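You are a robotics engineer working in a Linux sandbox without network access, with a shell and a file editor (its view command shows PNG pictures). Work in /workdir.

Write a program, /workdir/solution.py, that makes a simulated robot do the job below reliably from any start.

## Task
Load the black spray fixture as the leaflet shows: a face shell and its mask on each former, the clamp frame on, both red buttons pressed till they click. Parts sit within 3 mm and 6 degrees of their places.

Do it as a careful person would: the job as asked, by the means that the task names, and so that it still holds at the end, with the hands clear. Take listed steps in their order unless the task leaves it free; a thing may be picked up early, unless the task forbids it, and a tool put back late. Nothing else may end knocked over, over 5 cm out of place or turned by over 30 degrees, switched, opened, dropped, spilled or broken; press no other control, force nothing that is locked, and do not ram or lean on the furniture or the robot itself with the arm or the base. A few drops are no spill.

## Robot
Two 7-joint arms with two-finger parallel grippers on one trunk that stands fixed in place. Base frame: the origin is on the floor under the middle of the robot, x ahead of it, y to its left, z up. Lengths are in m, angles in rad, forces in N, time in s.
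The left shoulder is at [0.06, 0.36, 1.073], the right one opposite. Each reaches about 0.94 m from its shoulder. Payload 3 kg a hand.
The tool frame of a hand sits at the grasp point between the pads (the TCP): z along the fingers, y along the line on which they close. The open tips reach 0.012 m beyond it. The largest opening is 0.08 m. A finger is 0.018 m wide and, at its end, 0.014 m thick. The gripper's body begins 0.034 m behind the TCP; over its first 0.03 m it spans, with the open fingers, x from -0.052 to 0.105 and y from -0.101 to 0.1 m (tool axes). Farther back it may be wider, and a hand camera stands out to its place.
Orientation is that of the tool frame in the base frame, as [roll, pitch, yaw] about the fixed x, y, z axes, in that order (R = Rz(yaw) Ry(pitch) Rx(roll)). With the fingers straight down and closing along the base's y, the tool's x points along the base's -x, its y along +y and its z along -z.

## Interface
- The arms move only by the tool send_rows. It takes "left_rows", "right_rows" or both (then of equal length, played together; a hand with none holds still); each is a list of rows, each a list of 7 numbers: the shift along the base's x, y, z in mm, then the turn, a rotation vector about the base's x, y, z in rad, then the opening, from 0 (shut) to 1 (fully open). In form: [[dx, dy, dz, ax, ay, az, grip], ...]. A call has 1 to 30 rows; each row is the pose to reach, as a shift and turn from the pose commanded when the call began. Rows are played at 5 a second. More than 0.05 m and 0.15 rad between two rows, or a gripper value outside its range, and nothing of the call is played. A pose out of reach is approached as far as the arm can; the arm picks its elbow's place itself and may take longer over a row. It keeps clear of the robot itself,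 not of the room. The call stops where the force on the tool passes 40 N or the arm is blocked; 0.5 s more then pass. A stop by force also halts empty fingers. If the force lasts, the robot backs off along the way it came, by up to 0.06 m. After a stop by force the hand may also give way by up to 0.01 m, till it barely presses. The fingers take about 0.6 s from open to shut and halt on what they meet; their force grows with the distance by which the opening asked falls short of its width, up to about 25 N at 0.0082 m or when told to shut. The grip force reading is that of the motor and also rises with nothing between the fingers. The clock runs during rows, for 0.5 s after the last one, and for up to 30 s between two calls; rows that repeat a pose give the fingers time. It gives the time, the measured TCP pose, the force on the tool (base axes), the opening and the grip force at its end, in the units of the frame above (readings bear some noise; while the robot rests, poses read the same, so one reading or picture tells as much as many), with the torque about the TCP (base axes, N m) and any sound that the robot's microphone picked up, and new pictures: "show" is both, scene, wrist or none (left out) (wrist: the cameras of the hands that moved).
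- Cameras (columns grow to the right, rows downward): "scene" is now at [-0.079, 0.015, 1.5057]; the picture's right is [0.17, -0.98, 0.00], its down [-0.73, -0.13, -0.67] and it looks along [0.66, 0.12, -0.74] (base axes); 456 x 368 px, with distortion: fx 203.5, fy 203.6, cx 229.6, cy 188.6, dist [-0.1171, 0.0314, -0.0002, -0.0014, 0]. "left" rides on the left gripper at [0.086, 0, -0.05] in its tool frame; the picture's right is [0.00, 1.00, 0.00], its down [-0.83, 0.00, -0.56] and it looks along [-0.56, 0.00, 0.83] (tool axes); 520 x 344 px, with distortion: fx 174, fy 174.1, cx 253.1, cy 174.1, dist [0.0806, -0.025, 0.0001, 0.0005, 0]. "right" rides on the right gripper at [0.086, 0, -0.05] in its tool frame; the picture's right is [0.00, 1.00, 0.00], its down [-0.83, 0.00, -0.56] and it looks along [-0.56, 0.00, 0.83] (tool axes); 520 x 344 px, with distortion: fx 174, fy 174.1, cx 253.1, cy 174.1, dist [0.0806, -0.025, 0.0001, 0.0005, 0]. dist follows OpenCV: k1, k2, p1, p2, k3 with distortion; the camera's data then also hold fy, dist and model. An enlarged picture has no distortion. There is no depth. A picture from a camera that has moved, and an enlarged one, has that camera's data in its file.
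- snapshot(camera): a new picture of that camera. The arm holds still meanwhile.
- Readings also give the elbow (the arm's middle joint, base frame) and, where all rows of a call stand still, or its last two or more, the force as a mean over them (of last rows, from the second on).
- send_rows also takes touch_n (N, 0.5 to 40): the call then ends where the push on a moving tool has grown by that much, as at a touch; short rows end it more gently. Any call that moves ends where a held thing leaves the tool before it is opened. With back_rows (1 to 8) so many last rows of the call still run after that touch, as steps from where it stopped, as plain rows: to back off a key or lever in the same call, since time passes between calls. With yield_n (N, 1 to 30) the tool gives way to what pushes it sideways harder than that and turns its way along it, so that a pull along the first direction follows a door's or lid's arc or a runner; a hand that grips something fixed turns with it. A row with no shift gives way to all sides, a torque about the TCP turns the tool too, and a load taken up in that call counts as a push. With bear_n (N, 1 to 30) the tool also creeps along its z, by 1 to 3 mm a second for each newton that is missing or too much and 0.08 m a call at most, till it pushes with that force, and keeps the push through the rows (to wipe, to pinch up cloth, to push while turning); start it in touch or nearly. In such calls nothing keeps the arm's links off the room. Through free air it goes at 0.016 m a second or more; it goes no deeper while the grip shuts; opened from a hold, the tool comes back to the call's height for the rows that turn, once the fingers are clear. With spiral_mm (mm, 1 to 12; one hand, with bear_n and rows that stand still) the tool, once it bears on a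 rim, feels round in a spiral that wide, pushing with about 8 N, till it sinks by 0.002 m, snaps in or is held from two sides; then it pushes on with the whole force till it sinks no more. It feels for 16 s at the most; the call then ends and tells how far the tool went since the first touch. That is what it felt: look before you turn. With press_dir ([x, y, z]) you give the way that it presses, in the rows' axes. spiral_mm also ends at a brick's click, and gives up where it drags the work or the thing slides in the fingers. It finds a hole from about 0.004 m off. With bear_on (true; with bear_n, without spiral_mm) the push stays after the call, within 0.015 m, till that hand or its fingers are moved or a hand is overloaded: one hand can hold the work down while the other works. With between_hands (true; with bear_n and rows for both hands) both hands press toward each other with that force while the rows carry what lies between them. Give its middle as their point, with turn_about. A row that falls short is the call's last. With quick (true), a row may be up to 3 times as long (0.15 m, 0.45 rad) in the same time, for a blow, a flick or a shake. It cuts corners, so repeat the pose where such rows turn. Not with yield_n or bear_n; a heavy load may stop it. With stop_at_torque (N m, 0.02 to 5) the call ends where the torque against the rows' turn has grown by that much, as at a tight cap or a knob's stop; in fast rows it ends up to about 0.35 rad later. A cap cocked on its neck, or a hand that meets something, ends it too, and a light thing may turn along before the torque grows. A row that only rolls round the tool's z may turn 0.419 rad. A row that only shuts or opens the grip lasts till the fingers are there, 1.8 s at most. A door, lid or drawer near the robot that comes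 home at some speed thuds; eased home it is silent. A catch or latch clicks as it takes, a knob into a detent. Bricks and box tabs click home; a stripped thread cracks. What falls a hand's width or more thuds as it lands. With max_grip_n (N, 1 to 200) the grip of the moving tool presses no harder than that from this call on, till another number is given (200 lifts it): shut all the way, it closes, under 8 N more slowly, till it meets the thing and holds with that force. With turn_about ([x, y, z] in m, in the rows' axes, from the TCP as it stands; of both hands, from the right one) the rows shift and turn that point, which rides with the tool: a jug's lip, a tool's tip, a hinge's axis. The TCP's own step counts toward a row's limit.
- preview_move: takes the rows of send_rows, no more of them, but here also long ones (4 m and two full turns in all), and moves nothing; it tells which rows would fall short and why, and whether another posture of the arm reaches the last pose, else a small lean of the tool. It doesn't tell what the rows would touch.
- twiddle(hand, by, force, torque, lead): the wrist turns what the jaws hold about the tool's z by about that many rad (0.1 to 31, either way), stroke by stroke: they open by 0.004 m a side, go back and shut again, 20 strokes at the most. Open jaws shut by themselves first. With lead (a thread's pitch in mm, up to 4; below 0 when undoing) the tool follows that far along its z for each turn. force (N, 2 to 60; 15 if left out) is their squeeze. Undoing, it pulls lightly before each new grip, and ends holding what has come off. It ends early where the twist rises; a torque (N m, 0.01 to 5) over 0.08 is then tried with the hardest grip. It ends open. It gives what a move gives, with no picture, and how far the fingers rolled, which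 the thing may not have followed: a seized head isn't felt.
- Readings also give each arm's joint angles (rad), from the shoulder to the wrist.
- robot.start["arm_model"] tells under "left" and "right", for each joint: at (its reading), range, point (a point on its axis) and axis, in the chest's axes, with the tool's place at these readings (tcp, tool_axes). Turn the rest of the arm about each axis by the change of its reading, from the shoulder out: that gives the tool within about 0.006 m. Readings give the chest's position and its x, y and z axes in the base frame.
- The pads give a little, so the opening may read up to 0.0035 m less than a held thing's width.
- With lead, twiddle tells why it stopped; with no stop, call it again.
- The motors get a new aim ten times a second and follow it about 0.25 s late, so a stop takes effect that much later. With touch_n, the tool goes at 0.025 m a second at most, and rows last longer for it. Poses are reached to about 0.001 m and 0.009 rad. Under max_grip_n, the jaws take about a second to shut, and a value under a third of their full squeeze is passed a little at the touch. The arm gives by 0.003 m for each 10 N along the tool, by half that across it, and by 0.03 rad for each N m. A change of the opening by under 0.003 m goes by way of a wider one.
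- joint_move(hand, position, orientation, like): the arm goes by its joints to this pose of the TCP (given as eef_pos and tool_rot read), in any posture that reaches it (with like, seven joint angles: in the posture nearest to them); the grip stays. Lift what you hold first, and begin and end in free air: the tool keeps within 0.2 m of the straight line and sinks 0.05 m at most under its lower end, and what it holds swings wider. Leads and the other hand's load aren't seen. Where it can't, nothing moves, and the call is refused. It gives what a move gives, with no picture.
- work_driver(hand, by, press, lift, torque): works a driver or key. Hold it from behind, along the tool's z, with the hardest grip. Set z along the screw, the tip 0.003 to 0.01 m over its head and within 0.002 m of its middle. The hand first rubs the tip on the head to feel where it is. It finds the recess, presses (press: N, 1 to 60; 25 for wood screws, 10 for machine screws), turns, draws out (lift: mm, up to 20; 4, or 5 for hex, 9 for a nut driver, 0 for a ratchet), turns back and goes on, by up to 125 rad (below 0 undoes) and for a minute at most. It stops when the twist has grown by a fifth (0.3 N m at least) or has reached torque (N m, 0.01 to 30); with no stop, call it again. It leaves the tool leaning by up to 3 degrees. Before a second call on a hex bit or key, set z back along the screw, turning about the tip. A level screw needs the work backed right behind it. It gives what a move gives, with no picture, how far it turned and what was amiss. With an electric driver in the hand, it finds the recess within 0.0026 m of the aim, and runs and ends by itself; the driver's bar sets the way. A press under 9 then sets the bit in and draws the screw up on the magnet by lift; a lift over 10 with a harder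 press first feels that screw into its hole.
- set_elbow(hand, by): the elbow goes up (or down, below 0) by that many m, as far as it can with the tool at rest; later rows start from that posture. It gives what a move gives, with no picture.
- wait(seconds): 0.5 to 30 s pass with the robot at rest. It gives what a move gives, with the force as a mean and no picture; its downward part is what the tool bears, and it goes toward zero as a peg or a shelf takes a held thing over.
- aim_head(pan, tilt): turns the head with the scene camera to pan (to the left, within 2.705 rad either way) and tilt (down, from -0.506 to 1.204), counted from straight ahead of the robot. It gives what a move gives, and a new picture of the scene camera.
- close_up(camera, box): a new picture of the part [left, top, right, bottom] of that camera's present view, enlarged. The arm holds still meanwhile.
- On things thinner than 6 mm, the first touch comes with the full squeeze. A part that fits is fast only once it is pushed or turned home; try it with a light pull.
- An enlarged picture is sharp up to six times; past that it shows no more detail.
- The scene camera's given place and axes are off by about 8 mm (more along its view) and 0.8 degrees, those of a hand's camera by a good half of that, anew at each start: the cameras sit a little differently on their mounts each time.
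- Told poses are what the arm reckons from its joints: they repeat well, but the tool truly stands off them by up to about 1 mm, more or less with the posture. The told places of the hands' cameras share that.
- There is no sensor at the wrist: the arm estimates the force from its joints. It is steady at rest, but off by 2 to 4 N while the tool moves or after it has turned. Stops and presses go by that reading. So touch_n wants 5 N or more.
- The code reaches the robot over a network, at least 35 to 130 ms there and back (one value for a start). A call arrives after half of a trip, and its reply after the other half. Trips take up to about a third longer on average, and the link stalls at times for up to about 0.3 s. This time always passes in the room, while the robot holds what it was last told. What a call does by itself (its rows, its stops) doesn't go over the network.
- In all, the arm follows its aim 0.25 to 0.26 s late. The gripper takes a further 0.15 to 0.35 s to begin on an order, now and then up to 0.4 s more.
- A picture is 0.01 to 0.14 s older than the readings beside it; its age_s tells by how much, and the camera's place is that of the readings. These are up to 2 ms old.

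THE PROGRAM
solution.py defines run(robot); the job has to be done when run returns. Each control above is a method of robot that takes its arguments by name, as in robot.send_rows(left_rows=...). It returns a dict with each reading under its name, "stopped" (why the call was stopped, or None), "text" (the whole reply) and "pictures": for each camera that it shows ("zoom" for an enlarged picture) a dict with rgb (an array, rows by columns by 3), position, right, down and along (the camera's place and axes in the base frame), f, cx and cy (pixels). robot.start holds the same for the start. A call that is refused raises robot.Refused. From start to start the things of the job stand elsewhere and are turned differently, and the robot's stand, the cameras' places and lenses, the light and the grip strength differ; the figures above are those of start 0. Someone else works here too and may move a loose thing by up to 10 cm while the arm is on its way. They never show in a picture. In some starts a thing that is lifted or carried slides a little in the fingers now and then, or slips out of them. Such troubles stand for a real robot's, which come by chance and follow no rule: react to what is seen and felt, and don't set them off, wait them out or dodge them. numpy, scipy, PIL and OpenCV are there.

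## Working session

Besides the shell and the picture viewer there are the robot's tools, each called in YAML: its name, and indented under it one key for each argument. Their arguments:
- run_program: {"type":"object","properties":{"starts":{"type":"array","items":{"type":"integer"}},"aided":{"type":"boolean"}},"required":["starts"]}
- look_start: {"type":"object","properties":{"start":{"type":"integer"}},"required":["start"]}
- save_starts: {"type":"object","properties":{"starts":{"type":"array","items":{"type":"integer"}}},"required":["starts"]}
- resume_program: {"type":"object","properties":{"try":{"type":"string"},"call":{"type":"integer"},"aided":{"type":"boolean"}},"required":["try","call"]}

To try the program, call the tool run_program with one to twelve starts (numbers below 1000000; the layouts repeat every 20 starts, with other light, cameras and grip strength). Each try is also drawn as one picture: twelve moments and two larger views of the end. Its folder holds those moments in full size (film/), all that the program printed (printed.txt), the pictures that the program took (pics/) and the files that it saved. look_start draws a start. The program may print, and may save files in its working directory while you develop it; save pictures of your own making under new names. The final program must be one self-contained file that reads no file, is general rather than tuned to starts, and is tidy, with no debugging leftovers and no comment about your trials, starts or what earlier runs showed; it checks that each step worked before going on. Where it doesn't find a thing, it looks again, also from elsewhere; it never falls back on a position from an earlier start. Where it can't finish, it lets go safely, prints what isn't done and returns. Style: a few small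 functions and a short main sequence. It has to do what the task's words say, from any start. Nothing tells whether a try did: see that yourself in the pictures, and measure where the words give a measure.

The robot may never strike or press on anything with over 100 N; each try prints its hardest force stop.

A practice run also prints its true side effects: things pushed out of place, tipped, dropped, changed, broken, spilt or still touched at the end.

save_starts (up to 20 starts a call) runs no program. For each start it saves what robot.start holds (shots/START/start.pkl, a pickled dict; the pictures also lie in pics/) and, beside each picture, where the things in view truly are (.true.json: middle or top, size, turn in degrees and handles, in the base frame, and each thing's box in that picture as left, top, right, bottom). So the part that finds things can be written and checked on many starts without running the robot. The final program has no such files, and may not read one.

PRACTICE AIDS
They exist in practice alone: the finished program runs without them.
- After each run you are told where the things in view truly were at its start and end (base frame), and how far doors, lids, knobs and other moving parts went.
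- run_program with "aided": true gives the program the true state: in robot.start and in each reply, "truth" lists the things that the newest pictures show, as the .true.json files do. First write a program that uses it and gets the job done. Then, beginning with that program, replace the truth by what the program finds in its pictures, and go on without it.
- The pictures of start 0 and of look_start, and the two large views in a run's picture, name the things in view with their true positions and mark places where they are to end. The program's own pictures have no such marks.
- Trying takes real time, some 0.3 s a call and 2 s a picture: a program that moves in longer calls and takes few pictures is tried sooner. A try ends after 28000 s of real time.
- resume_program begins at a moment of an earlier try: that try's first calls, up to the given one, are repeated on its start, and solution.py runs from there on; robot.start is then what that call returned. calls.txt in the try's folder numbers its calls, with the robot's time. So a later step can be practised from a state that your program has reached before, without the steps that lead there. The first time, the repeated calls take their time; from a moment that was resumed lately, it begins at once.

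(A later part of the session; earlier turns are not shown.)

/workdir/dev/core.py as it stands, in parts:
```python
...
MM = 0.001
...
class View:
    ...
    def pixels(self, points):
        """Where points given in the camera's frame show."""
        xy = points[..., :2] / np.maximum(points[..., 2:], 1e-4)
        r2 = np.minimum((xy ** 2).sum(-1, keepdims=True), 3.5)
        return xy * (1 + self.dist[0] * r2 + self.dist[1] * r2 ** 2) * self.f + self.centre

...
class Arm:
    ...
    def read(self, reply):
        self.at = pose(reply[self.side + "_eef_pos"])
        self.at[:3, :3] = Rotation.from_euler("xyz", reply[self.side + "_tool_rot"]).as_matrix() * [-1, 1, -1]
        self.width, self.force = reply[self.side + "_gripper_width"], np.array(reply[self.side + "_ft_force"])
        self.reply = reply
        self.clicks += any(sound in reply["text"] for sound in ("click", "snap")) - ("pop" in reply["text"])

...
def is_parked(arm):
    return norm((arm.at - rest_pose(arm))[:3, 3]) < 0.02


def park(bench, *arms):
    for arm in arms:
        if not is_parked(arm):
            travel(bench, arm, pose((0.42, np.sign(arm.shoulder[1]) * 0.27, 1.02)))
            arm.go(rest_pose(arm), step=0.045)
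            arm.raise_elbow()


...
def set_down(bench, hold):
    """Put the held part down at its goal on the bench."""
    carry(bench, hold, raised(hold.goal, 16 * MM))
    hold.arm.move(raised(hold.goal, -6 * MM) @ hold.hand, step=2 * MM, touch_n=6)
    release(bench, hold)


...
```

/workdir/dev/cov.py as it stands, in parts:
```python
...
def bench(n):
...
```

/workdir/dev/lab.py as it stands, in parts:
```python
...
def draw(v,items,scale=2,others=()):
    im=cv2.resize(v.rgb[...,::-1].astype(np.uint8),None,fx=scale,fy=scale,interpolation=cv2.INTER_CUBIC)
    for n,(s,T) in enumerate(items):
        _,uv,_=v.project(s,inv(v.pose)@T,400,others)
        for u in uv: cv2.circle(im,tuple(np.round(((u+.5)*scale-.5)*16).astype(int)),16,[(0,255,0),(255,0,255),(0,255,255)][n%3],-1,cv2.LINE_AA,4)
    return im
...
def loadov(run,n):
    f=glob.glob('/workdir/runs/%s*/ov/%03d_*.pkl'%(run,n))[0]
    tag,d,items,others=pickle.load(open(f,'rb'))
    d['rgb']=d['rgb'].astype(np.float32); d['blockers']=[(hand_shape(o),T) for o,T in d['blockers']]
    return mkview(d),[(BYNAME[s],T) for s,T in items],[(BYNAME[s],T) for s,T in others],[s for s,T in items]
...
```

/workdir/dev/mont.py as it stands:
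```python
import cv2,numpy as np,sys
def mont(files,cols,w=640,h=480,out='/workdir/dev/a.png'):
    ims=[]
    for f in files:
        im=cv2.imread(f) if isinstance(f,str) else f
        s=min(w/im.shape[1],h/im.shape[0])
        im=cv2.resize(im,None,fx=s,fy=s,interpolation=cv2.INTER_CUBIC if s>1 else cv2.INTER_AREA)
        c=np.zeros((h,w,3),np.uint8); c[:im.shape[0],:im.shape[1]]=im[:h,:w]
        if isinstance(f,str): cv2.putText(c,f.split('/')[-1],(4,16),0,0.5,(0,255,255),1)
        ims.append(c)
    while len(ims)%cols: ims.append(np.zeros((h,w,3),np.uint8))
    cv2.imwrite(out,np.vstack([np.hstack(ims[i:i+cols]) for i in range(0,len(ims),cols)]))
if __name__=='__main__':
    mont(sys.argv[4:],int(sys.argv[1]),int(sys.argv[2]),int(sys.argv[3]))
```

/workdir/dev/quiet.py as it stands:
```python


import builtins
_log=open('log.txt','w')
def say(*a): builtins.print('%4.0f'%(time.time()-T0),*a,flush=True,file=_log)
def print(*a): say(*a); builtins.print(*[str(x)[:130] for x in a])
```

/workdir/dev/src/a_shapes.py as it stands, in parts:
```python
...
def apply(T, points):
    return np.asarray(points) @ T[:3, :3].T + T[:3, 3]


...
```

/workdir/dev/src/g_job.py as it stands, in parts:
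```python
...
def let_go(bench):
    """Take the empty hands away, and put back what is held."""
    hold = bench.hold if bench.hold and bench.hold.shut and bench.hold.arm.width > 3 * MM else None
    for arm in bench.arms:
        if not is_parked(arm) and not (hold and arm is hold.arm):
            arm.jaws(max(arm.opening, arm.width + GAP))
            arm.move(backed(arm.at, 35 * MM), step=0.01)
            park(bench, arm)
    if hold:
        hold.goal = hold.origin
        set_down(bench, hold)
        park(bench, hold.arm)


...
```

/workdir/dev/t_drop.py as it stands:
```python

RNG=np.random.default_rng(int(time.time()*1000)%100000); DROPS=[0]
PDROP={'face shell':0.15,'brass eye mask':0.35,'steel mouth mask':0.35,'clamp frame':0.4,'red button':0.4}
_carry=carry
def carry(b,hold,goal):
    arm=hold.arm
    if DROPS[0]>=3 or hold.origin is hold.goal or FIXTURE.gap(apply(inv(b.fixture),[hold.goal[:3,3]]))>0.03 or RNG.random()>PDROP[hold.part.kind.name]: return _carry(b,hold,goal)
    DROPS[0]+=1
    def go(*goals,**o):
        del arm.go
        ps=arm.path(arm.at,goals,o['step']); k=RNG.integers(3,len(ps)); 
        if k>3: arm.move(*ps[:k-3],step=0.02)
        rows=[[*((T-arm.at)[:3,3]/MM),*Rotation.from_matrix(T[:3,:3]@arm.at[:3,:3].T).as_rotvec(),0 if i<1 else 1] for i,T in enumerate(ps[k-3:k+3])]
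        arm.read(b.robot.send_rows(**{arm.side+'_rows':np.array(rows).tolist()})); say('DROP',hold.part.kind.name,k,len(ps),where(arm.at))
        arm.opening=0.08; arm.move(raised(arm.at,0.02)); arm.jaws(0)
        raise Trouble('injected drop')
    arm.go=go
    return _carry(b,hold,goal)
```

```bash
cd /workdir/dev; cat > sub.py <<'E'
def sub(p,*pairs):
    p='/workdir/dev/'+p; s=open(p).read()
    for a,b in pairs:
        assert a in s,(p,a); s=s.replace(a,b)
    open(p,'w').write(s)
E
python3 - <<'E'
from sub import sub
sub('src/g_job.py',
('''    hold = bench.hold if bench.hold and bench.hold.shut and bench.hold.arm.width > 3 * MM else None
    for arm in bench.arms:
        if not is_parked(arm) and not (hold and arm is hold.arm):
''','''    hold = bench.hold
    if hold:
        hold.shut &= hold.arm.width > 3 * MM
    busy = hold.arm if hold and hold.shut else None
    for arm in bench.arms:
        if arm is not busy and not is_parked(arm):
'''),
('''    if hold:
        hold.goal = hold.origin
        set_down(bench, hold)
        park(bench, hold.arm)
''','''    if busy:
        hold.goal = hold.origin
        set_down(bench, hold)
        park(bench, busy)
'''))
E
cat t_dbg.py quiet.py t_drop.py > tail.py; ./build.sh tail.py; python3 -m pyflakes core.py 2>/dev/null; cat > lg.sh <<'E'
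#!/bin/bash
# lg.sh RUNPREFIX: mishaps of these tries
for d in /workdir/runs/$1*; do echo "== $(basename $d)"; grep -h "DROP\|Trouble\|place (\|hunted\|RELAY\|handover\|HUNT.*hand\|lower False\|took\|Giving\|Not done\|loaded\|thud" $d/log.txt | sed 's/(the readings are.*measured one//; s/; the commanded pose is now the measured one//; s/stopped in row//' | cut -c1-170 | uniq -f1 | head -${2:-40}; done
E
chmod +x lg.sh
```

```text
(no output)
```

run_program:
  starts: [24,29,34,35,36,37]

```text
start 24: the program ran to its end; ended at 940 s after 468 calls; force stops 0; side effects: none; picture: runs/026_start24/film.png
truly, at the start (base frame, m): white face shell middle [0.509, -0.161, 0.762], turned -78.0 degrees; brass eye mask middle [0.613, 0.398, 0.765], turned -87.0 degrees; white face shell middle [0.509, -0.229, 0.762], turned -105.0 degrees; brass eye mask middle [0.732, 0.481, 0.765], turned -92.0 degrees; white face shell middle [0.591, -0.161, 0.762], turned -98.0 degrees; steel mouth mask middle [0.598, 0.515, 0.765], turned -86.0 degrees; white face shell middle [0.591, -0.229, 0.762], turned -70.0 degrees; steel mouth mask middle [0.747, 0.393, 0.765], turned -88.0 degrees; blue clamp frame middle [0.697, 0.125, 0.769], turned -91.0 degrees; red clamp button middle [0.696, -0.231, 0.761], turned 137.0 degrees; red clamp button middle [0.692, -0.077, 0.761], turned -128.0 degrees; tray of face shells middle [0.551, -0.195, 0.757], turned -90.0 degrees; wooden rest middle [0.697, 0.125, 0.756], turned -91.0 degrees; steel paint mask with 9 windows middle [0.4, 0.2, 0.76], turned -104.0 degrees; red stop button of the right fume booth middle [0.508, 0.598, 0.985], slid to -0.0 (shut 0.0, open 0.004); tray of face masks middle [0.673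, 0.439, 0.757], turned -90.0 degrees
truly, at the end (base frame, m): white face shell middle [0.589, 0.202, 0.77], turned -91.0 degrees; brass eye mask middle [0.59, 0.202, 0.777], turned -90.0 degrees; white face shell middle [0.589, -0.002, 0.77], turned -90.0 degrees; brass eye mask middle [0.59, 0.134, 0.777], turned -90.0 degrees; white face shell middle [0.589, 0.066, 0.77], turned -90.0 degrees; steel mouth mask middle [0.598, 0.515, 0.765], turned -86.0 degrees; white face shell middle [0.589, 0.134, 0.77], turned -90.0 degrees; steel mouth mask middle [0.59, 0.066, 0.777], turned -90.0 degrees; blue clamp frame middle [0.697, 0.125, 0.769], turned -91.0 degrees; red clamp button middle [0.696, -0.231, 0.761], turned 137.0 degrees; red clamp button middle [0.692, -0.077, 0.761], turned -128.0 degrees; red stop button of the right fume booth middle [0.508, 0.598, 0.985], slid to -0.0 (shut 0.0, open 0.004); green start button of the right fume booth middle [0.508, 0.604, 0.898], slid to -0.0 (shut 0.0, open 0.004); fan speed knob of the right fume booth middle [0.505, 0.598, 0.82], turned to 0.0 degrees (shut 0.0, open 120.0); steel paint mask with 15 windows middle [0.41, 0.45, 0.761], turned -84.0 degrees; small red tray middle [0.368, 0.71, 0.764], turned -86.0 degrees
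truly, parts that move: red stop button of the right fume booth slides from 0 (shut) to 4 (open) mm: -0 at the start, -0 to -0 on the way, -0 at the end; green start button of the right fume booth slides from 0 (shut) to 4 (open) mm: -0 at the start, -0 to -0 on the way, -0 at the end; fan speed knob of the right fume booth turns from 0 (shut) to 120 (open) degrees: 0 at the start, 0 to 0 on the way, 0 at the end
Trouble: injected drop
Trouble: injected drop
Trouble: no hand can take the steel mouth mask
Trouble: no hand can take the steel mouth mask
Trouble: no hand can take the steel mouth mask
Trouble: no hand can take the steel mouth mask
Trouble: no hand can take the steel mouth mask
Trouble: no hand can take the steel mouth mask
Trouble: no hand can take the steel mouth mask
Trouble: no hand can take the steel mouth mask
Trouble: no hand can take the steel mouth mask
Trouble: no hand can take the steel mouth mask
Not done: steel mouth mask, clamp frame, red button, red button

start 29: the program ran to its end; ended at 992 s after 514 calls; force stops 0; side effects: none; picture: runs/026_start29/film.png
truly, at the start (base frame, m): white face shell middle [0.481, -0.157, 0.762], turned 0.0 degrees; brass eye mask middle [0.575, 0.4, 0.765], turned -93.0 degrees; white face shell middle [0.471, -0.226, 0.762], turned -102.0 degrees; brass eye mask middle [0.702, 0.471, 0.765], turned -98.0 degrees; white face shell middle [0.549, -0.154, 0.762], turned -95.0 degrees; steel mouth mask middle [0.584, 0.484, 0.765], turned -99.0 degrees; white face shell middle [0.553, -0.223, 0.762], turned -67.0 degrees; steel mouth mask middle [0.693, 0.388, 0.765], turned -94.0 degrees; blue clamp frame middle [0.665, 0.144, 0.769], turned -100.0 degrees; red clamp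 button middle [0.644, -0.129, 0.761], turned 11.0 degrees; red clamp button middle [0.367, -0.233, 0.761], turned 47.0 degrees; steel paint mask with 9 windows middle [0.35, 0.2, 0.76], turned -104.0 degrees; wooden rest middle [0.665, 0.144, 0.756], turned -100.0 degrees; tray of face shells middle [0.511, -0.19, 0.757], turned -87.0 degrees
truly, at the end (base frame, m): white face shell middle [0.539, 0.202, 0.77], turned -90.0 degrees; brass eye mask middle [0.575, 0.4, 0.765], turned -93.0 degrees; white face shell middle [0.506, -0.125, 0.77], turned -98.0 degrees; brass eye mask middle [0.702, 0.471, 0.765], turned -98.0 degrees; white face shell middle [0.539, 0.066, 0.77], turned -90.0 degrees; steel mouth mask middle [0.584, 0.484, 0.765], turned -99.0 degrees; white face shell middle [0.539, 0.134, 0.77], turned -90.0 degrees; steel mouth mask middle [0.693, 0.388, 0.765], turned -94.0 degrees; blue clamp frame middle [0.665, 0.144, 0.769], turned -100.0 degrees; red clamp button middle [0.644, -0.129, 0.761], turned 11.0 degrees; red clamp button middle [0.367, -0.233, 0.761], turned 47.0 degrees; green start button of the right fume booth middle [0.458, 0.604, 0.898], slid to -0.0 (shut 0.0, open 0.004); fan speed knob of the right fume booth middle [0.455, 0.598, 0.82], turned to 0.0 degrees (shut 0.0, open 120.0); steel paint mask with 15 windows middle [0.36, 0.45, 0.761], turned -84.0 degrees; small red tray middle [0.318, 0.71, 0.764], turned -86.0 degrees
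truly, parts that move: red stop button of the right fume booth slides from 0 (shut) to 4 (open) mm: -0 at the start, -0 to -0 on the way, -0 at the end; green start button of the right fume booth slides from 0 (shut) to 4 (open) mm: -0 at the start, -0 to -0 on the way, -0 at the end; fan speed knob of the right fume booth turns from 0 (shut) to 120 (open) degrees: 0 at the start, 0 to 0 on the way, 0 at the end
Trouble: injected drop
Trouble: a face shell is not where it was
Trouble: a face shell is not where it was
Trouble: a face shell is not where it was
Trouble: the face shell is not in the hand as it was gripped
Trouble: the face shell is not in the hand as it was gripped
Trouble: the face shell is not in the hand as it was gripped
Trouble: a face shell is not where it was
Trouble: a face shell is not where it was
Trouble: the face shell is not in the hand as it was gripped
Trouble: the hand did not get over a part
Trouble: a face shell is not where it was
Not done: face shell, brass eye mask, brass eye mask, steel mouth mask, steel mouth mask, clamp frame, red button, red button

start 34: the program ran to its end; ended at 645 s after 407 calls; force stops 0; side effects: none; picture: runs/026_start34/film.png
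truly, at the start (base frame, m): white face shell middle [0.36, -0.15, 0.762], turned -124.0 degrees; brass eye mask middle [0.494, 0.401, 0.765], turned -86.0 degrees; white face shell middle [0.376, -0.231, 0.762], turned -97.0 degrees; brass eye mask middle [0.61, 0.487, 0.765], turned -91.0 degrees; white face shell middle [0.448, -0.152, 0.762], turned -90.0 degrees; steel mouth mask middle [0.492, 0.485, 0.765], turned -92.0 degrees; white face shell middle [0.486, -0.228, 0.762], turned -172.0 degrees; steel mouth mask middle [0.613, 0.387, 0.765], turned 82.0 degrees; blue clamp frame middle [0.622, 0.147, 0.769], turned -98.0 degrees; red clamp button middle [0.649, -0.159, 0.761], turned 160.0 degrees; red clamp button middle [0.556, -0.172, 0.761], turned 89.0 degrees; tray of face shells middle [0.413, -0.191, 0.757], turned -82.0 degrees; wooden rest middle [0.622, 0.147, 0.756], turned -98.0 degrees; masking leaflet middle [0.847, 0.055, 0.883], turned -81.0 degrees; steel paint mask with 9 windows middle [0.3, 0.2, 0.76], turned -104.0 degrees; tray of face masks middle [0.552, 0.444, 0.757], turned -89.0 degrees
truly, at the end (base frame, m): white face shell middle [0.489, -0.002, 0.77], turned -90.0 degrees; brass eye mask middle [0.49, 0.202, 0.777], turned -90.0 degrees; white face shell middle [0.489, 0.202, 0.77], turned -90.0 degrees; brass eye mask middle [0.49, 0.134, 0.777], turned -90.0 degrees; white face shell middle [0.489, 0.134, 0.77], turned -90.0 degrees; steel mouth mask middle [0.49, -0.002, 0.777], turned -90.0 degrees; white face shell middle [0.489, 0.066, 0.77], turned -90.0 degrees; steel mouth mask middle [0.49, 0.066, 0.777], turned -90.0 degrees; blue clamp frame middle [0.49, 0.1, 0.788], turned 90.0 degrees; red clamp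 button middle [0.49, -0.052, 0.806], turned 173.0 degrees; red clamp button middle [0.49, 0.252, 0.808], turned 90.0 degrees; red stop button of the right fume booth middle [0.408, 0.598, 0.985], slid to -0.0 (shut 0.0, open 0.004); green start button of the right fume booth middle [0.408, 0.604, 0.898], slid to -0.0 (shut 0.0, open 0.004); fan speed knob of the right fume booth middle [0.405, 0.598, 0.82], turned to 0.0 degrees (shut 0.0, open 120.0); steel paint mask with 15 windows middle [0.31, 0.45, 0.761], turned -84.0 degrees; tray of face masks middle [0.552, 0.444, 0.757], turned -89.0 degrees
truly, parts that move: red stop button of the right fume booth slides from 0 (shut) to 4 (open) mm: -0 at the start, -0 to -0 on the way, -0 at the end; green start button of the right fume booth slides from 0 (shut) to 4 (open) mm: -0 at the start, -0 to -0 on the way, -0 at the end; fan speed knob of the right fume booth turns from 0 (shut) to 120 (open) degrees: 0 at the start, 0 to 0 on the way, 0 at the end
Trouble: injected drop
Trouble: injected drop
Trouble: injected drop
Trouble: a red button is not where it was
The fixture is loaded.

start 35: the program ran to its end; ended at 428 s after 304 calls; force stops 1, the hardest at 40 N; side effects: none; picture: runs/026_start35/film.png
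truly, at the start (base frame, m): white face shell middle [0.516, -0.156, 0.762], turned -71.0 degrees; brass eye mask middle [0.608, 0.349, 0.765], turned -87.0 degrees; white face shell middle [0.524, -0.223, 0.762], turned -98.0 degrees; brass eye mask middle [0.726, 0.433, 0.765], turned -92.0 degrees; white face shell middle [0.597, -0.146, 0.762], turned -91.0 degrees; steel mouth mask middle [0.608, 0.433, 0.765], turned -93.0 degrees; white face shell middle [0.605, -0.214, 0.762], turned -63.0 degrees; steel mouth mask middle [0.726, 0.349, 0.765], turned -88.0 degrees; blue clamp frame middle [0.72, 0.109, 0.769], turned -99.0 degrees; red clamp button middle [0.752, -0.116, 0.761], turned 112.0 degrees; red clamp button middle [0.757, -0.181, 0.761], turned -124.0 degrees; tray of face shells middle [0.561, -0.185, 0.757], turned -83.0 degrees; steel paint mask with 9 windows middle [0.4, 0.2, 0.76], turned -104.0 degrees
truly, at the end (base frame, m): white face shell middle [0.589, 0.066, 0.77], turned -90.0 degrees; brass eye mask middle [0.608, 0.349, 0.765], turned -87.0 degrees; white face shell middle [0.589, 0.202, 0.77], turned -91.0 degrees; brass eye mask middle [0.726, 0.433, 0.765], turned -92.0 degrees; white face shell middle [0.589, -0.088, 0.765], turned 65.0 degrees; steel mouth mask middle [0.608, 0.433, 0.765], turned -93.0 degrees; white face shell middle [0.589, 0.134, 0.77], turned -90.0 degrees; steel mouth mask middle [0.726, 0.349, 0.765], turned -88.0 degrees; blue clamp frame middle [0.72, 0.109, 0.769], turned -99.0 degrees; red clamp button middle [0.752, -0.116, 0.761], turned 112.0 degrees; red clamp button middle [0.757, -0.181, 0.761], turned -124.0 degrees; red stop button of the right fume booth middle [0.508, 0.598,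 0.985], slid to -0.0 (shut 0.0, open 0.004); green start button of the right fume booth middle [0.508, 0.604, 0.898], slid to -0.0 (shut 0.0, open 0.004); fan speed knob of the right fume booth middle [0.505, 0.598, 0.82], turned to 0.0 degrees (shut 0.0, open 120.0); steel paint mask with 15 windows middle [0.41, 0.45, 0.761], turned -84.0 degrees; small red tray middle [0.368, 0.71, 0.764], turned -86.0 degrees
truly, parts that move: red stop button of the right fume booth slides from 0 (shut) to 4 (open) mm: -0 at the start, -0 to -0 on the way, -0 at the end; green start button of the right fume booth slides from 0 (shut) to 4 (open) mm: -0 at the start, -0 to -0 on the way, -0 at the end; fan speed knob of the right fume booth turns from 0 (shut) to 120 (open) degrees: 0 at the start, 0 to 0 on the way, 0 at the end
Trouble: the left arm was stopped (stopped in row 17 (left hand): the held thing left the tool; the commanded pose is now the measured one)
Trouble: injected drop
Trouble: the left arm was stopped (stopped in row 3 (left hand): the force on the tool passed its limit at 40 N (the readings are from afte
Trouble: no hand can take the face shell
Trouble: no hand can take the face shell
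Trouble: no hand can take the face shell
Trouble: no hand can take the face shell
Trouble: no hand can take the face shell
Trouble: no hand can take the face shell
Trouble: no hand can take the face shell
Trouble: no hand can take the face shell
Trouble: no hand can take the face shell
Not done: face shell, brass eye mask, brass eye mask, steel mouth mask, steel mouth mask, clamp frame, red button, red button

start 36: the program ran to its end; ended at 1114 s after 664 calls; force stops 0; side effects: none; picture: runs/026_start36/film.png
truly, at the start (base frame, m): white face shell middle [0.398, -0.155, 0.762], turned -72.0 degrees; brass eye mask middle [0.538, 0.369, 0.765], turned -87.0 degrees; white face shell middle [0.405, -0.223, 0.762], turned -99.0 degrees; brass eye mask middle [0.656, 0.454, 0.765], turned -92.0 degrees; white face shell middle [0.48, -0.146, 0.762], turned -92.0 degrees; steel mouth mask middle [0.538, 0.453, 0.765], turned -93.0 degrees; white face shell middle [0.487, -0.214, 0.762], turned -64.0 degrees; steel mouth mask middle [0.656, 0.37, 0.765], turned -88.0 degrees; blue clamp frame middle [0.627, 0.089, 0.769], turned -88.0 degrees; red clamp button middle [0.665, -0.148, 0.761], turned 15.0 degrees; red clamp button middle [0.612, -0.189, 0.761], turned -180.0 degrees; steel paint mask with 9 windows middle [0.3, 0.2, 0.76], turned -104.0 degrees; wooden rest middle [0.627, 0.089, 0.756], turned -88.0 degrees; tray of face shells middle [0.443, -0.185, 0.757], turned -84.0 degrees
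truly, at the end (base frame, m): white face shell middle [0.401, 0.036, 0.762], turned 114.0 degrees; brass eye mask middle [0.538, 0.369, 0.765], turned -87.0 degrees; white face shell middle [0.489, 0.202, 0.77], turned -89.0 degrees; brass eye mask middle [0.656, 0.454, 0.765], turned -92.0 degrees; white face shell middle [0.48, -0.146, 0.762], turned -92.0 degrees; steel mouth mask middle [0.538, 0.453, 0.765], turned -93.0 degrees; white face shell middle [0.489, 0.134, 0.77], turned -90.0 degrees; steel mouth mask middle [0.656, 0.37, 0.765], turned -88.0 degrees; blue clamp frame middle [0.627, 0.089, 0.769], turned -88.0 degrees; red clamp button middle [0.665, -0.148, 0.761], turned 15.0 degrees; red clamp button middle [0.612, -0.189, 0.761], turned -180.0 degrees; red stop button of the right fume booth middle [0.408, 0.598, 0.985], slid to -0.0 (shut 0.0, open 0.004); green start button of the right fume booth middle [0.408, 0.604, 0.898], slid to -0.0 (shut 0.0, open 0.004); fan speed knob of the right fume booth middle [0.405, 0.598, 0.82], turned to 0.0 degrees (shut 0.0, open 120.0); steel paint mask with 15 windows middle [0.31, 0.45, 0.761], turned -84.0 degrees; small red tray middle [0.268, 0.71, 0.764], turned -86.0 degrees
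truly, parts that move: red stop button of the right fume booth slides from 0 (shut) to 4 (open) mm: -0 at the start, -0 to -0 on the way, -0 at the end; green start button of the right fume booth slides from 0 (shut) to 4 (open) mm: -0 at the start, -0 to -0 on the way, -0 at the end; fan speed knob of the right fume booth turns from 0 (shut) to 120 (open) degrees: 0 at the start, 0 to 0 on the way, 0 at the end
Trouble: injected drop
Trouble: the left arm was stopped (stopped in row 22 (left hand): the held thing left the tool; the commanded pose is now the measured one)
Trouble: the face shell did not go on
Trouble: the face shell did not go on
Trouble: the grip missed the face shell
Trouble: the face shell did not go on
Trouble: the right arm was stopped (stopped in row 1 (right hand): the force on the tool changed by as much as was asked; the commanded pos
Trouble: the left arm was stopped (stopped in row 20 (left hand): the held thing left the tool; the commanded pose is now the measured one)
Trouble: the face shell did not go on
Trouble: the face shell did not go on
Trouble: the face shell did not go on
Trouble: the face shell did not go on
Not done: face shell, face shell, brass eye mask, brass eye mask, steel mouth mask, steel mouth mask, clamp frame, red button, red

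start 37: the program ran to its end; ended at 980 s after 668 calls; force stops 0; side effects: none; picture: runs/026_start37/film.png
truly, at the start (base frame, m): white face shell middle [0.475, -0.165, 0.762], turned -1.0 degrees; brass eye mask middle [0.623, 0.358, 0.765], turned -82.0 degrees; white face shell middle [0.458, -0.232, 0.762], turned -105.0 degrees; brass eye mask middle [0.734, 0.452, 0.765], turned -87.0 degrees; white face shell middle [0.54, -0.163, 0.762], turned -98.0 degrees; steel mouth mask middle [0.616, 0.442, 0.765], turned -88.0 degrees; white face shell middle [0.54, -0.232, 0.762], turned -70.0 degrees; steel mouth mask middle [0.741, 0.368, 0.765], turned -83.0 degrees; blue clamp frame middle [0.744, 0.089, 0.769], turned -89.0 degrees; red clamp button middle [0.632, -0.204, 0.761], turned 64.0 degrees; red clamp button middle [0.628, -0.085, 0.761], turned -44.0 degrees; tray of face shells middle [0.5, -0.198, 0.757], turned -90.0 degrees; steel paint mask with 9 windows middle [0.4, 0.2, 0.76], turned -104.0 degrees; wooden rest middle [0.744, 0.089, 0.756], turned -89.0 degrees; tray of face masks middle [0.679, 0.405, 0.757], turned -85.0 degrees
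truly, at the end (base frame, m): white face shell middle [0.589, 0.202, 0.77], turned -89.0 degrees; brass eye mask middle [0.59, 0.202, 0.777], turned -90.0 degrees; white face shell middle [0.589, -0.002, 0.77], turned -90.0 degrees; brass eye mask middle [0.59, 0.134, 0.777], turned -90.0 degrees; white face shell middle [0.589, 0.066, 0.77], turned -90.0 degrees; steel mouth mask middle [0.59, -0.002, 0.777], turned -90.0 degrees; white face shell middle [0.589, 0.134, 0.77], turned -90.0 degrees; steel mouth mask middle [0.59, 0.066, 0.777], turned -90.0 degrees; blue clamp frame middle [0.641, 0.097, 0.774], turned -90.0 degrees; red clamp button middle [0.632, -0.204, 0.761], turned 64.0 degrees; red clamp button middle [0.628, -0.085, 0.761], turned -44.0 degrees; green start button of the right fume booth middle [0.508, 0.604, 0.898], slid to -0.0 (shut 0.0, open 0.004); fan speed knob of the right fume booth middle [0.505, 0.598, 0.82], turned to 0.0 degrees (shut 0.0, open 120.0); steel paint mask with 15 windows middle [0.41, 0.45, 0.761], turned -84.0 degrees; small red tray middle [0.368, 0.71, 0.764], turned -86.0 degrees
truly, parts that move: red stop button of the right fume booth slides from 0 (shut) to 4 (open) mm: -0 at the start, -0 to -0 on the way, -0 at the end; green start button of the right fume booth slides from 0 (shut) to 4 (open) mm: -0 at the start, -0 to -0 on the way, -0 at the end; fan speed knob of the right fume booth turns from 0 (shut) to 120 (open) degrees: 0 at the start, 0 to 0 on the way, 0 at the end
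Trouble: injected drop
Trouble: no clamp frame was found
Trouble: no clamp frame was found
Trouble: no clamp frame was found
Trouble: no clamp frame was found
Trouble: no clamp frame was found
Trouble: no clamp frame was found
Trouble: no clamp frame was found
Trouble: no clamp frame was found
Trouble: no clamp frame was found
Trouble: no clamp frame was found
Trouble: no clamp frame was found
Not done: clamp frame, red button, red button
```

```bash
cd /workdir/dev; ./lg.sh 026 30
```

```text
== 026_start24
 343 DROP brass eye mask 19 21 (0.5907 0.2209 0.8177 y-90 t0.1)
 344 Trouble: injected drop
 484 [48, 49]   place (0.5885 0.2082 0.7681 y-38 t10.3) 0.87@10/-38 0.46@23/-37 0.41@171/-133 0.31@174/-124 0.31@161/1 0.27@160/-79 0.27@12/144 0.18@155/-104
 484   hunted ['(0.5885 0.2082 0.7681 y-38 t10.3)']
 567   lower False [0.0 0.2 23.1|-0.1 -0.0 -0.2] F [ 0.6  1.2 -1. ]
 621 DROP steel mouth mask 29 31 (0.5505 0.0652 0.8271 y0 t0.4)
 624 Trouble: injected drop
 772 [73, 74]   place (0.5117 -0.1529 0.7745 y64 t148.8) 0.19@149/64 0.16@157/-12 0.10@152/118 0.00@90/-177 0.00@91/-1 0.00@95/132 0.00@94/119
 773 [75, 76]   place (0.6007 0.0771 0.7711 y1 t19.8) 0.83@20/1 0.43@161/52 0.39@160/-121 0.20@94/17 0.19@89/-105 0.15@95/-167 0.10@98/-50 0.08@88/69
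 773   hunted ['(0.6007 0.0771 0.7711 y1 t19.8)']
 831 RELAY
 844 Trouble: no hand can take the steel mouth mask
 950 [95, 96]   place (0.5987 0.5151 0.7533 y3 t0.7) 0.77@1/3 0.55@11/8 0.31@147/171 0.30@154/107 0.26@145/0 0.25@150/-71 0.23@97/-125 0.22@90/45
 950   hunted ['(0.5987 0.5151 0.7533 y3 t0.7)']
 952 RELAY
 964 Trouble: no hand can take the steel mouth mask
 999 RELAY
1009 Trouble: no hand can take the steel mouth mask
1112 [117, 118]   place (0.5983 0.5143 0.7545 y4 t0.5) 0.76@1/4 0.55@8/7 0.32@144/168 0.28@97/-125 0.28@16/9 0.25@156/99 0.24@166/132 0.22@94/40
1112   hunted ['(0.5983 0.5143 0.7545 y4 t0.5)']
1123 RELAY
1133 Trouble: no hand can take the steel mouth mask
1256 [131, 132]   place (0.5987 0.5151 0.7534 y3 t0.7) 0.77@1/3 0.54@12/7 0.31@143/176 0.27@145/-3 0.26@158/75 0.25@150/-72 0.23@165/126 0.23@94/43
1256   hunted ['(0.5987 0.5151 0.7534 y3 t0.7)']
1257 RELAY
1268 Trouble: no hand can take the steel mouth mask
1290 RELAY
1303 Trouble: no hand can take the steel mouth mask
1414 [151, 152]   place (0.5984 0.5145 0.7543 y4 t0.5) 0.75@1/4 0.54@10/7 0.31@142/171 0.27@149/-73 0.26@144/2 0.26@157/75 0.23@158/-91 0.23@101/-123
1414   hunted ['(0.5984 0.5145 0.7543 y4 t0.5)']
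== 026_start29
 265 DROP face shell 12 24 (0.5205 -0.0898 0.8364 y16 t0.1)
 267 Trouble: injected drop
 358 [43, 44]   place (0.5067 -0.1254 0.7579 y-8 t12.2) 0.75@12/-8 0.71@18/-7 0.69@19/-6 0.67@16/-15 0.65@17/-11 0.58@161/16 0.57@156/-6 0.43@151/-146
 358   hunted ['(0.5067 -0.1254 0.7579 y-8 t12.2)']
 368 RELAY
 390 Trouble: a face shell is not where it was
 518 [65, 66]   place (0.5078 -0.1265 0.7579 y-7 t19.0) 0.72@19/-7 0.67@13/-14 0.66@15/-14 0.66@14/-11 0.62@15/-14 0.59@161/16 0.58@157/-9 0.52@28/-146
 518   hunted ['(0.5078 -0.1265 0.7579 y-7 t19.0)']
 525 RELAY
 541 Trouble: a face shell is not where it was
 641 [85, 86]   place (0.5070 -0.1267 0.7596 y-7 t18.6) 0.74@19/-7 0.70@10/-9 0.70@14/-14 0.66@15/-14 0.66@14/-10 0.62@153/-30 0.59@161/15 0.50@27/-145
 641   hunted ['(0.5070 -0.1267 0.7596 y-7 t18.6)']
 647 RELAY
 661 Trouble: a face shell is not where it was
 760 [104, 105]   place (0.5066 -0.1250 0.7584 y-8 t11.5) 0.73@12/-8 0.72@18/-6 0.70@19/-6 0.68@16/-14 0.60@22/-10 0.59@163/22 0.58@157/-3 0.53@29/-146
 760   hunted ['(0.5066 -0.1250 0.7584 y-8 t11.5)']
 779 Trouble: the face shell is not in the hand as it was gripped
 876 [124, 125]   place (0.5075 -0.1251 0.7569 y-7 t16.0) 0.75@16/-7 0.64@14/-14 0.64@15/-14 0.59@161/17 0.55@149/-89 0.52@23/-9 0.51@31/-147 0.45@38/103
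 876   hunted ['(0.5075 -0.1251 0.7569 y-7 t16.0)']
 903 Trouble: the face shell is not in the hand as it was gripped
1017 [144, 145]   place (0.5083 -0.1255 0.7589 y-14 t16.9) 0.63@17/-14 0.62@15/-14 0.62@20/-11 0.62@14/-14 0.61@15/-14 0.54@171/-64 0.51@151/-106 0.40@23/-130
1017   hunted ['(0.5083 -0.1255 0.7589 y-14 t16.9)']
1038 Trouble: the face shell is not in the hand as it was gripped
1126 [164, 165]   place (0.5088 -0.1264 0.7580 y-7 t17.1) 0.71@17/-7 0.66@16/-14 0.64@16/-14 0.64@16/-14 0.59@157/-10 0.57@168/-75 0.57@155/-88 0.46@37/-140
1126   hunted ['(0.5088 -0.1264 0.7580 y-7 t17.1)']
1140 Trouble: a face shell is not where it was
1241 [184, 185]   place (0.5089 -0.1258 0.7578 y-7 t15.4) 0.72@15/-7 0.71@17/-8 0.68@17/-8 0.66@16/-14 0.66@14/-14 0.59@162/15 0.56@25/-11 0.50@167/-104
1241   hunted ['(0.5089 -0.1258 0.7578 y-7 t15.4)']
1253 Trouble: a face shell is not where it was
1343 [203, 204]   place (0.5088 -0.1259 0.7580 y-6 t15.1) 0.77@15/-6 0.68@14/-8 0.67@15/-14 0.67@13/-14 0.65@15/-13 0.56@171/-49 0.47@152/137 0.45@22/-128
== 026_start34
 398 DROP brass eye mask 6 34 (0.5824 0.3857 0.8003 y90 t0.3)
 400 Trouble: injected drop
 558 [51, 52]   place (0.5991 0.4530 0.7543 y-1 t0.5) 0.83@1/-1 0.83@1/-1 0.29@17/179 0.28@155/-95 0.28@173/-122 0.26@161/11 0.23@27/-174 0.22@108/-133
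 558   hunted ['(0.5991 0.4530 0.7543 y-1 t0.5)']
 754 DROP clamp frame 16 30 (0.5333 0.1161 0.8114 y-33 t0.4)
 756 Trouble: injected drop
 787 [74, 75]   place (0.5494 0.1198 0.7737 y81 t10.6) 0.83@11/81
 787   hunted ['(0.5494 0.1198 0.7737 y81 t10.6)']
 810 DROP clamp frame 11 16 (0.5171 0.1008 0.8284 y-90 t0.0)
 811 Trouble: injected drop
 841 [84, 85]   place (0.5049 0.1040 0.7886 y27 t2.1) 0.82@2/27 0.46@4/26
 841   hunted ['(0.5049 0.1040 0.7886 y27 t2.1)']
 976 Trouble: a red button is not where it was
1009 [109, 110]   place (0.7212 -0.1378 0.7494 y6 t0.4) 0.94@0/6 0.93@0/-112 0.64@179/80 0.50@86/-96 0.21@148/71 0.00@106/-91
1009   hunted ['(0.7212 -0.1378 0.7494 y6 t0.4)']
1064 The fixture is loaded.
== 026_start35
 275 Trouble: the left arm was stopped ( 17 (left hand): the held thing left the tool)
 371 [40, 41]   place (0.5059 -0.0259 0.7538 y-81 t2.2) 0.94@2/-81 0.93@2/-81 0.93@2/-80 0.93@2/-81 0.93@2/-80 0.84@13/-79 0.71@21/-80 0.71@170/-121
 371   hunted ['(0.5059 -0.0259 0.7538 y-81 t2.2)']
 427 DROP face shell 13 19 (0.5952 -0.0038 0.8349 y-159 t0.4)
 429 Trouble: injected drop
 553 [63, 64]   place (0.5923 -0.0904 0.7570 y-16 t22.3) 0.81@22/-16 0.80@16/-16 0.76@151/-123 0.74@30/-12 0.73@159/-158 0.72@29/-15 0.70@160/-152 0.56@153/-1
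 553   hunted ['(0.5923 -0.0904 0.7570 y-16 t22.3)']
 554 RELAY
 574 Trouble: the left arm was stopped ( 3 (left hand): the force on the tool passed its limit at 40 N )
 676 [81, 82]   place (0.5902 -0.0884 0.7550 y-17 t17.9) 0.81@18/-17 0.80@19/-18 0.76@153/-134 0.73@163/-97 0.72@30/-15 0.72@20/-13 0.65@149/112 0.56@31/120
 676   hunted ['(0.5855 -0.0905 0.7719 y-134 t153.1)']
 676 RELAY
 686 Trouble: no hand can take the face shell
 706 RELAY
 708 Trouble: no hand can take the face shell
 727 RELAY
 729 Trouble: no hand can take the face shell
 747 RELAY
 749 Trouble: no hand can take the face shell
 762 RELAY
 764 Trouble: no hand can take the face shell
 775 RELAY
 777 Trouble: no hand can take the face shell
 792 RELAY
 794 Trouble: no hand can take the face shell
 807 RELAY
 809 Trouble: no hand can take the face shell
 821 RELAY
 822 Trouble: no hand can take the face shell
 822 Not done: face shell, brass eye mask, brass eye mask, steel mouth mask, steel mouth mask, clamp frame, red button, red button
== 026_start36
 136   choose took 3 s
 212 DROP face shell 32 33 (0.4964 0.1325 0.7955 y21 t0.5)
 214 Trouble: injected drop
 294 [37, 38]   place (0.4908 0.1335 0.7617 y0 t1.8) 0.96@2/0 0.77@20/-108 0.65@165/89 0.64@29/-114 0.64@165/-40 0.63@6/112 0.59@23/-112 0.58@21/-106
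 294   hunted ['(0.4908 0.1335 0.7617 y0 t1.8)']
 317 Trouble: the left arm was stopped ( 22 (left hand): the held thing left the tool)
 411 [57, 58]   place (0.4568 0.0310 0.7663 y-21 t1.0) 0.95@1/-21 0.94@178/139 0.82@163/108 0.82@13/-21 0.79@17/-27 0.78@35/-23 0.78@148/136 0.77@20/-22
 411   hunted ['(0.4568 0.0310 0.7663 y-21 t1.0)']
 444   lower False [-0.3 0.2 13.3|0.3 -0.0 0.0] F [-0.5  0.2  1.1]
 453   lower False [0.2 0.2 14.0|-0.2 0.1 0.1] F [-0.3 -0.2  0.2]
 462   lower False [0.0 -0.6 13.9|0.3 -0.1 -0.1] F [-0.3 -0.3  0.4]
 471   lower False [-0.2 -0.5 13.8|0.0 0.2 0.0] F [-0.3  0.2  0.3]
 479   lower False [0.8 -0.8 13.4|0.3 -0.3 0.1] F [-0.6 -0.3 -0.2]
 482 Trouble: the face shell did not go on
 585 [83, 84]   place (0.4578 0.0309 0.7661 y-19 t0.8) 0.93@1/-19 0.92@177/155 0.78@34/-21 0.78@159/-146 0.78@18/-22 0.77@148/135 0.75@16/-26 0.62@160/72
 585   hunted ['(0.4578 0.0309 0.7661 y-19 t0.8)']
 615   lower False [0.3 -0.3 12.6|-0.0 -0.2 -0.1] F [-0.3  0.4  1. ]
 623   lower False [0.3 0.5 11.6|-0.2 -0.1 -0.2] F [-0.3  0.3  0.1]
 634   lower False [1.0 0.2 12.5|0.2 -0.1 0.2] F [-0.4  0.6  0.2]
 641   lower False [0.0 -0.5 12.9|0.2 0.0 -0.1] F [ 0.3 -0.5  0.9]
 643 Trouble: the face shell did not go on
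 754 [109, 110]   place (0.4586 0.0309 0.7672 y-20 t6.1) 0.94@6/-20 0.94@1/-20 0.93@177/156 0.88@21/-23 0.83@16/-27 0.80@163/168 0.75@21/-20 0.72@153/82
 754   hunted ['(0.4586 0.0309 0.7672 y-20 t6.1)']
 773 Trouble: the grip missed the face shell
 867 [129, 130]   place (0.4566 0.0425 0.7655 y-40 t1.0) 0.94@1/-40 0.89@177/105 0.82@19/-48 0.76@28/-43 0.74@155/120 0.74@149/-139 0.72@154/85 0.71@31/-166
 867   hunted ['(0.4566 0.0425 0.7655 y-40 t1.0)']
 901   lower False [0.0 -0.8 12.5|-0.3 0.3 -0.0] F [0.2 0.8 0. ]
 909   lower False [0.0 -0.4 12.4|0.0 -0.1 0.1] F [-0.3  0.6  0.2]
 917   lower False [0.1 0.1 12.6|-0.1 -0.0 0.3] F [-0.5  0.6  1.4]
 925   lower False [-0.4 -0.7 12.5|0.0 0.1 -0.1] F [ 0.1  1.1 -0.2]
== 026_start37
 554 DROP clamp frame 12 17 (0.5625 0.1000 0.8263 y-90 t0.3)
 557 Trouble: injected drop
 582   hunted []
 624 HUNT clamp frame hand
 639 [56, 57]   place (0.6425 0.0890 0.7569 y2 t8.0) 0.55@8/2
 639   hunted []
 639 Trouble: no clamp frame was found
 659   hunted []
 702 HUNT clamp frame hand
 719 [62, 63]   place (0.6460 0.0879 0.7495 y180 t5.0) 0.54@5/180
 719   hunted []
 719 Trouble: no clamp frame was found
 745   hunted []
 785 HUNT clamp frame hand
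 797 [68, 69]   place (0.6520 0.0997 0.7456 y3 t11.1) 0.53@11/3
 797   hunted []
 797 Trouble: no clamp frame was found
 820   hunted []
 857 HUNT clamp frame hand
 870 [74, 75]   place (0.6477 0.0971 0.7463 y179 t3.9) 0.55@4/179
 870   hunted []
 870 Trouble: no clamp frame was found
 894   hunted []
 938 HUNT clamp frame hand
 956 [80, 81]   place (0.6479 0.1015 0.7462 y-0 t3.2) 0.52@3/-0
 956 [82, 83]   place (0.6447 0.0761 0.7531 y0 t5.0) 0.00@5/0
 956   hunted []
 956 Trouble: no clamp frame was found
 980   hunted []
1015 HUNT clamp frame hand
```

```bash
cd /workdir/dev; cat > x.py <<'E'
from lab import *
ims=[]
for run,ns in (('026_start29',(43,44)),('026_start35',(63,64)),('026_start36',(57,58))):
    for n in ns:
        v,it,o,_=loadov(run,n); c=v.pixels(apply(inv(v.pose)@it[0][1],it[0][0].middle))*3; r=int(0.045*v.f/norm((inv(v.pose)@it[0][1])[:3,3])*3)
        for items in ([],it):
            im=draw(v,items,3,o); ims.append(cv2.getRectSubPix(im,(2*r,2*r),tuple(map(float,c))))
mont(ims,4,400,400)
E
python3 x.py
```

```text
(no output)
```

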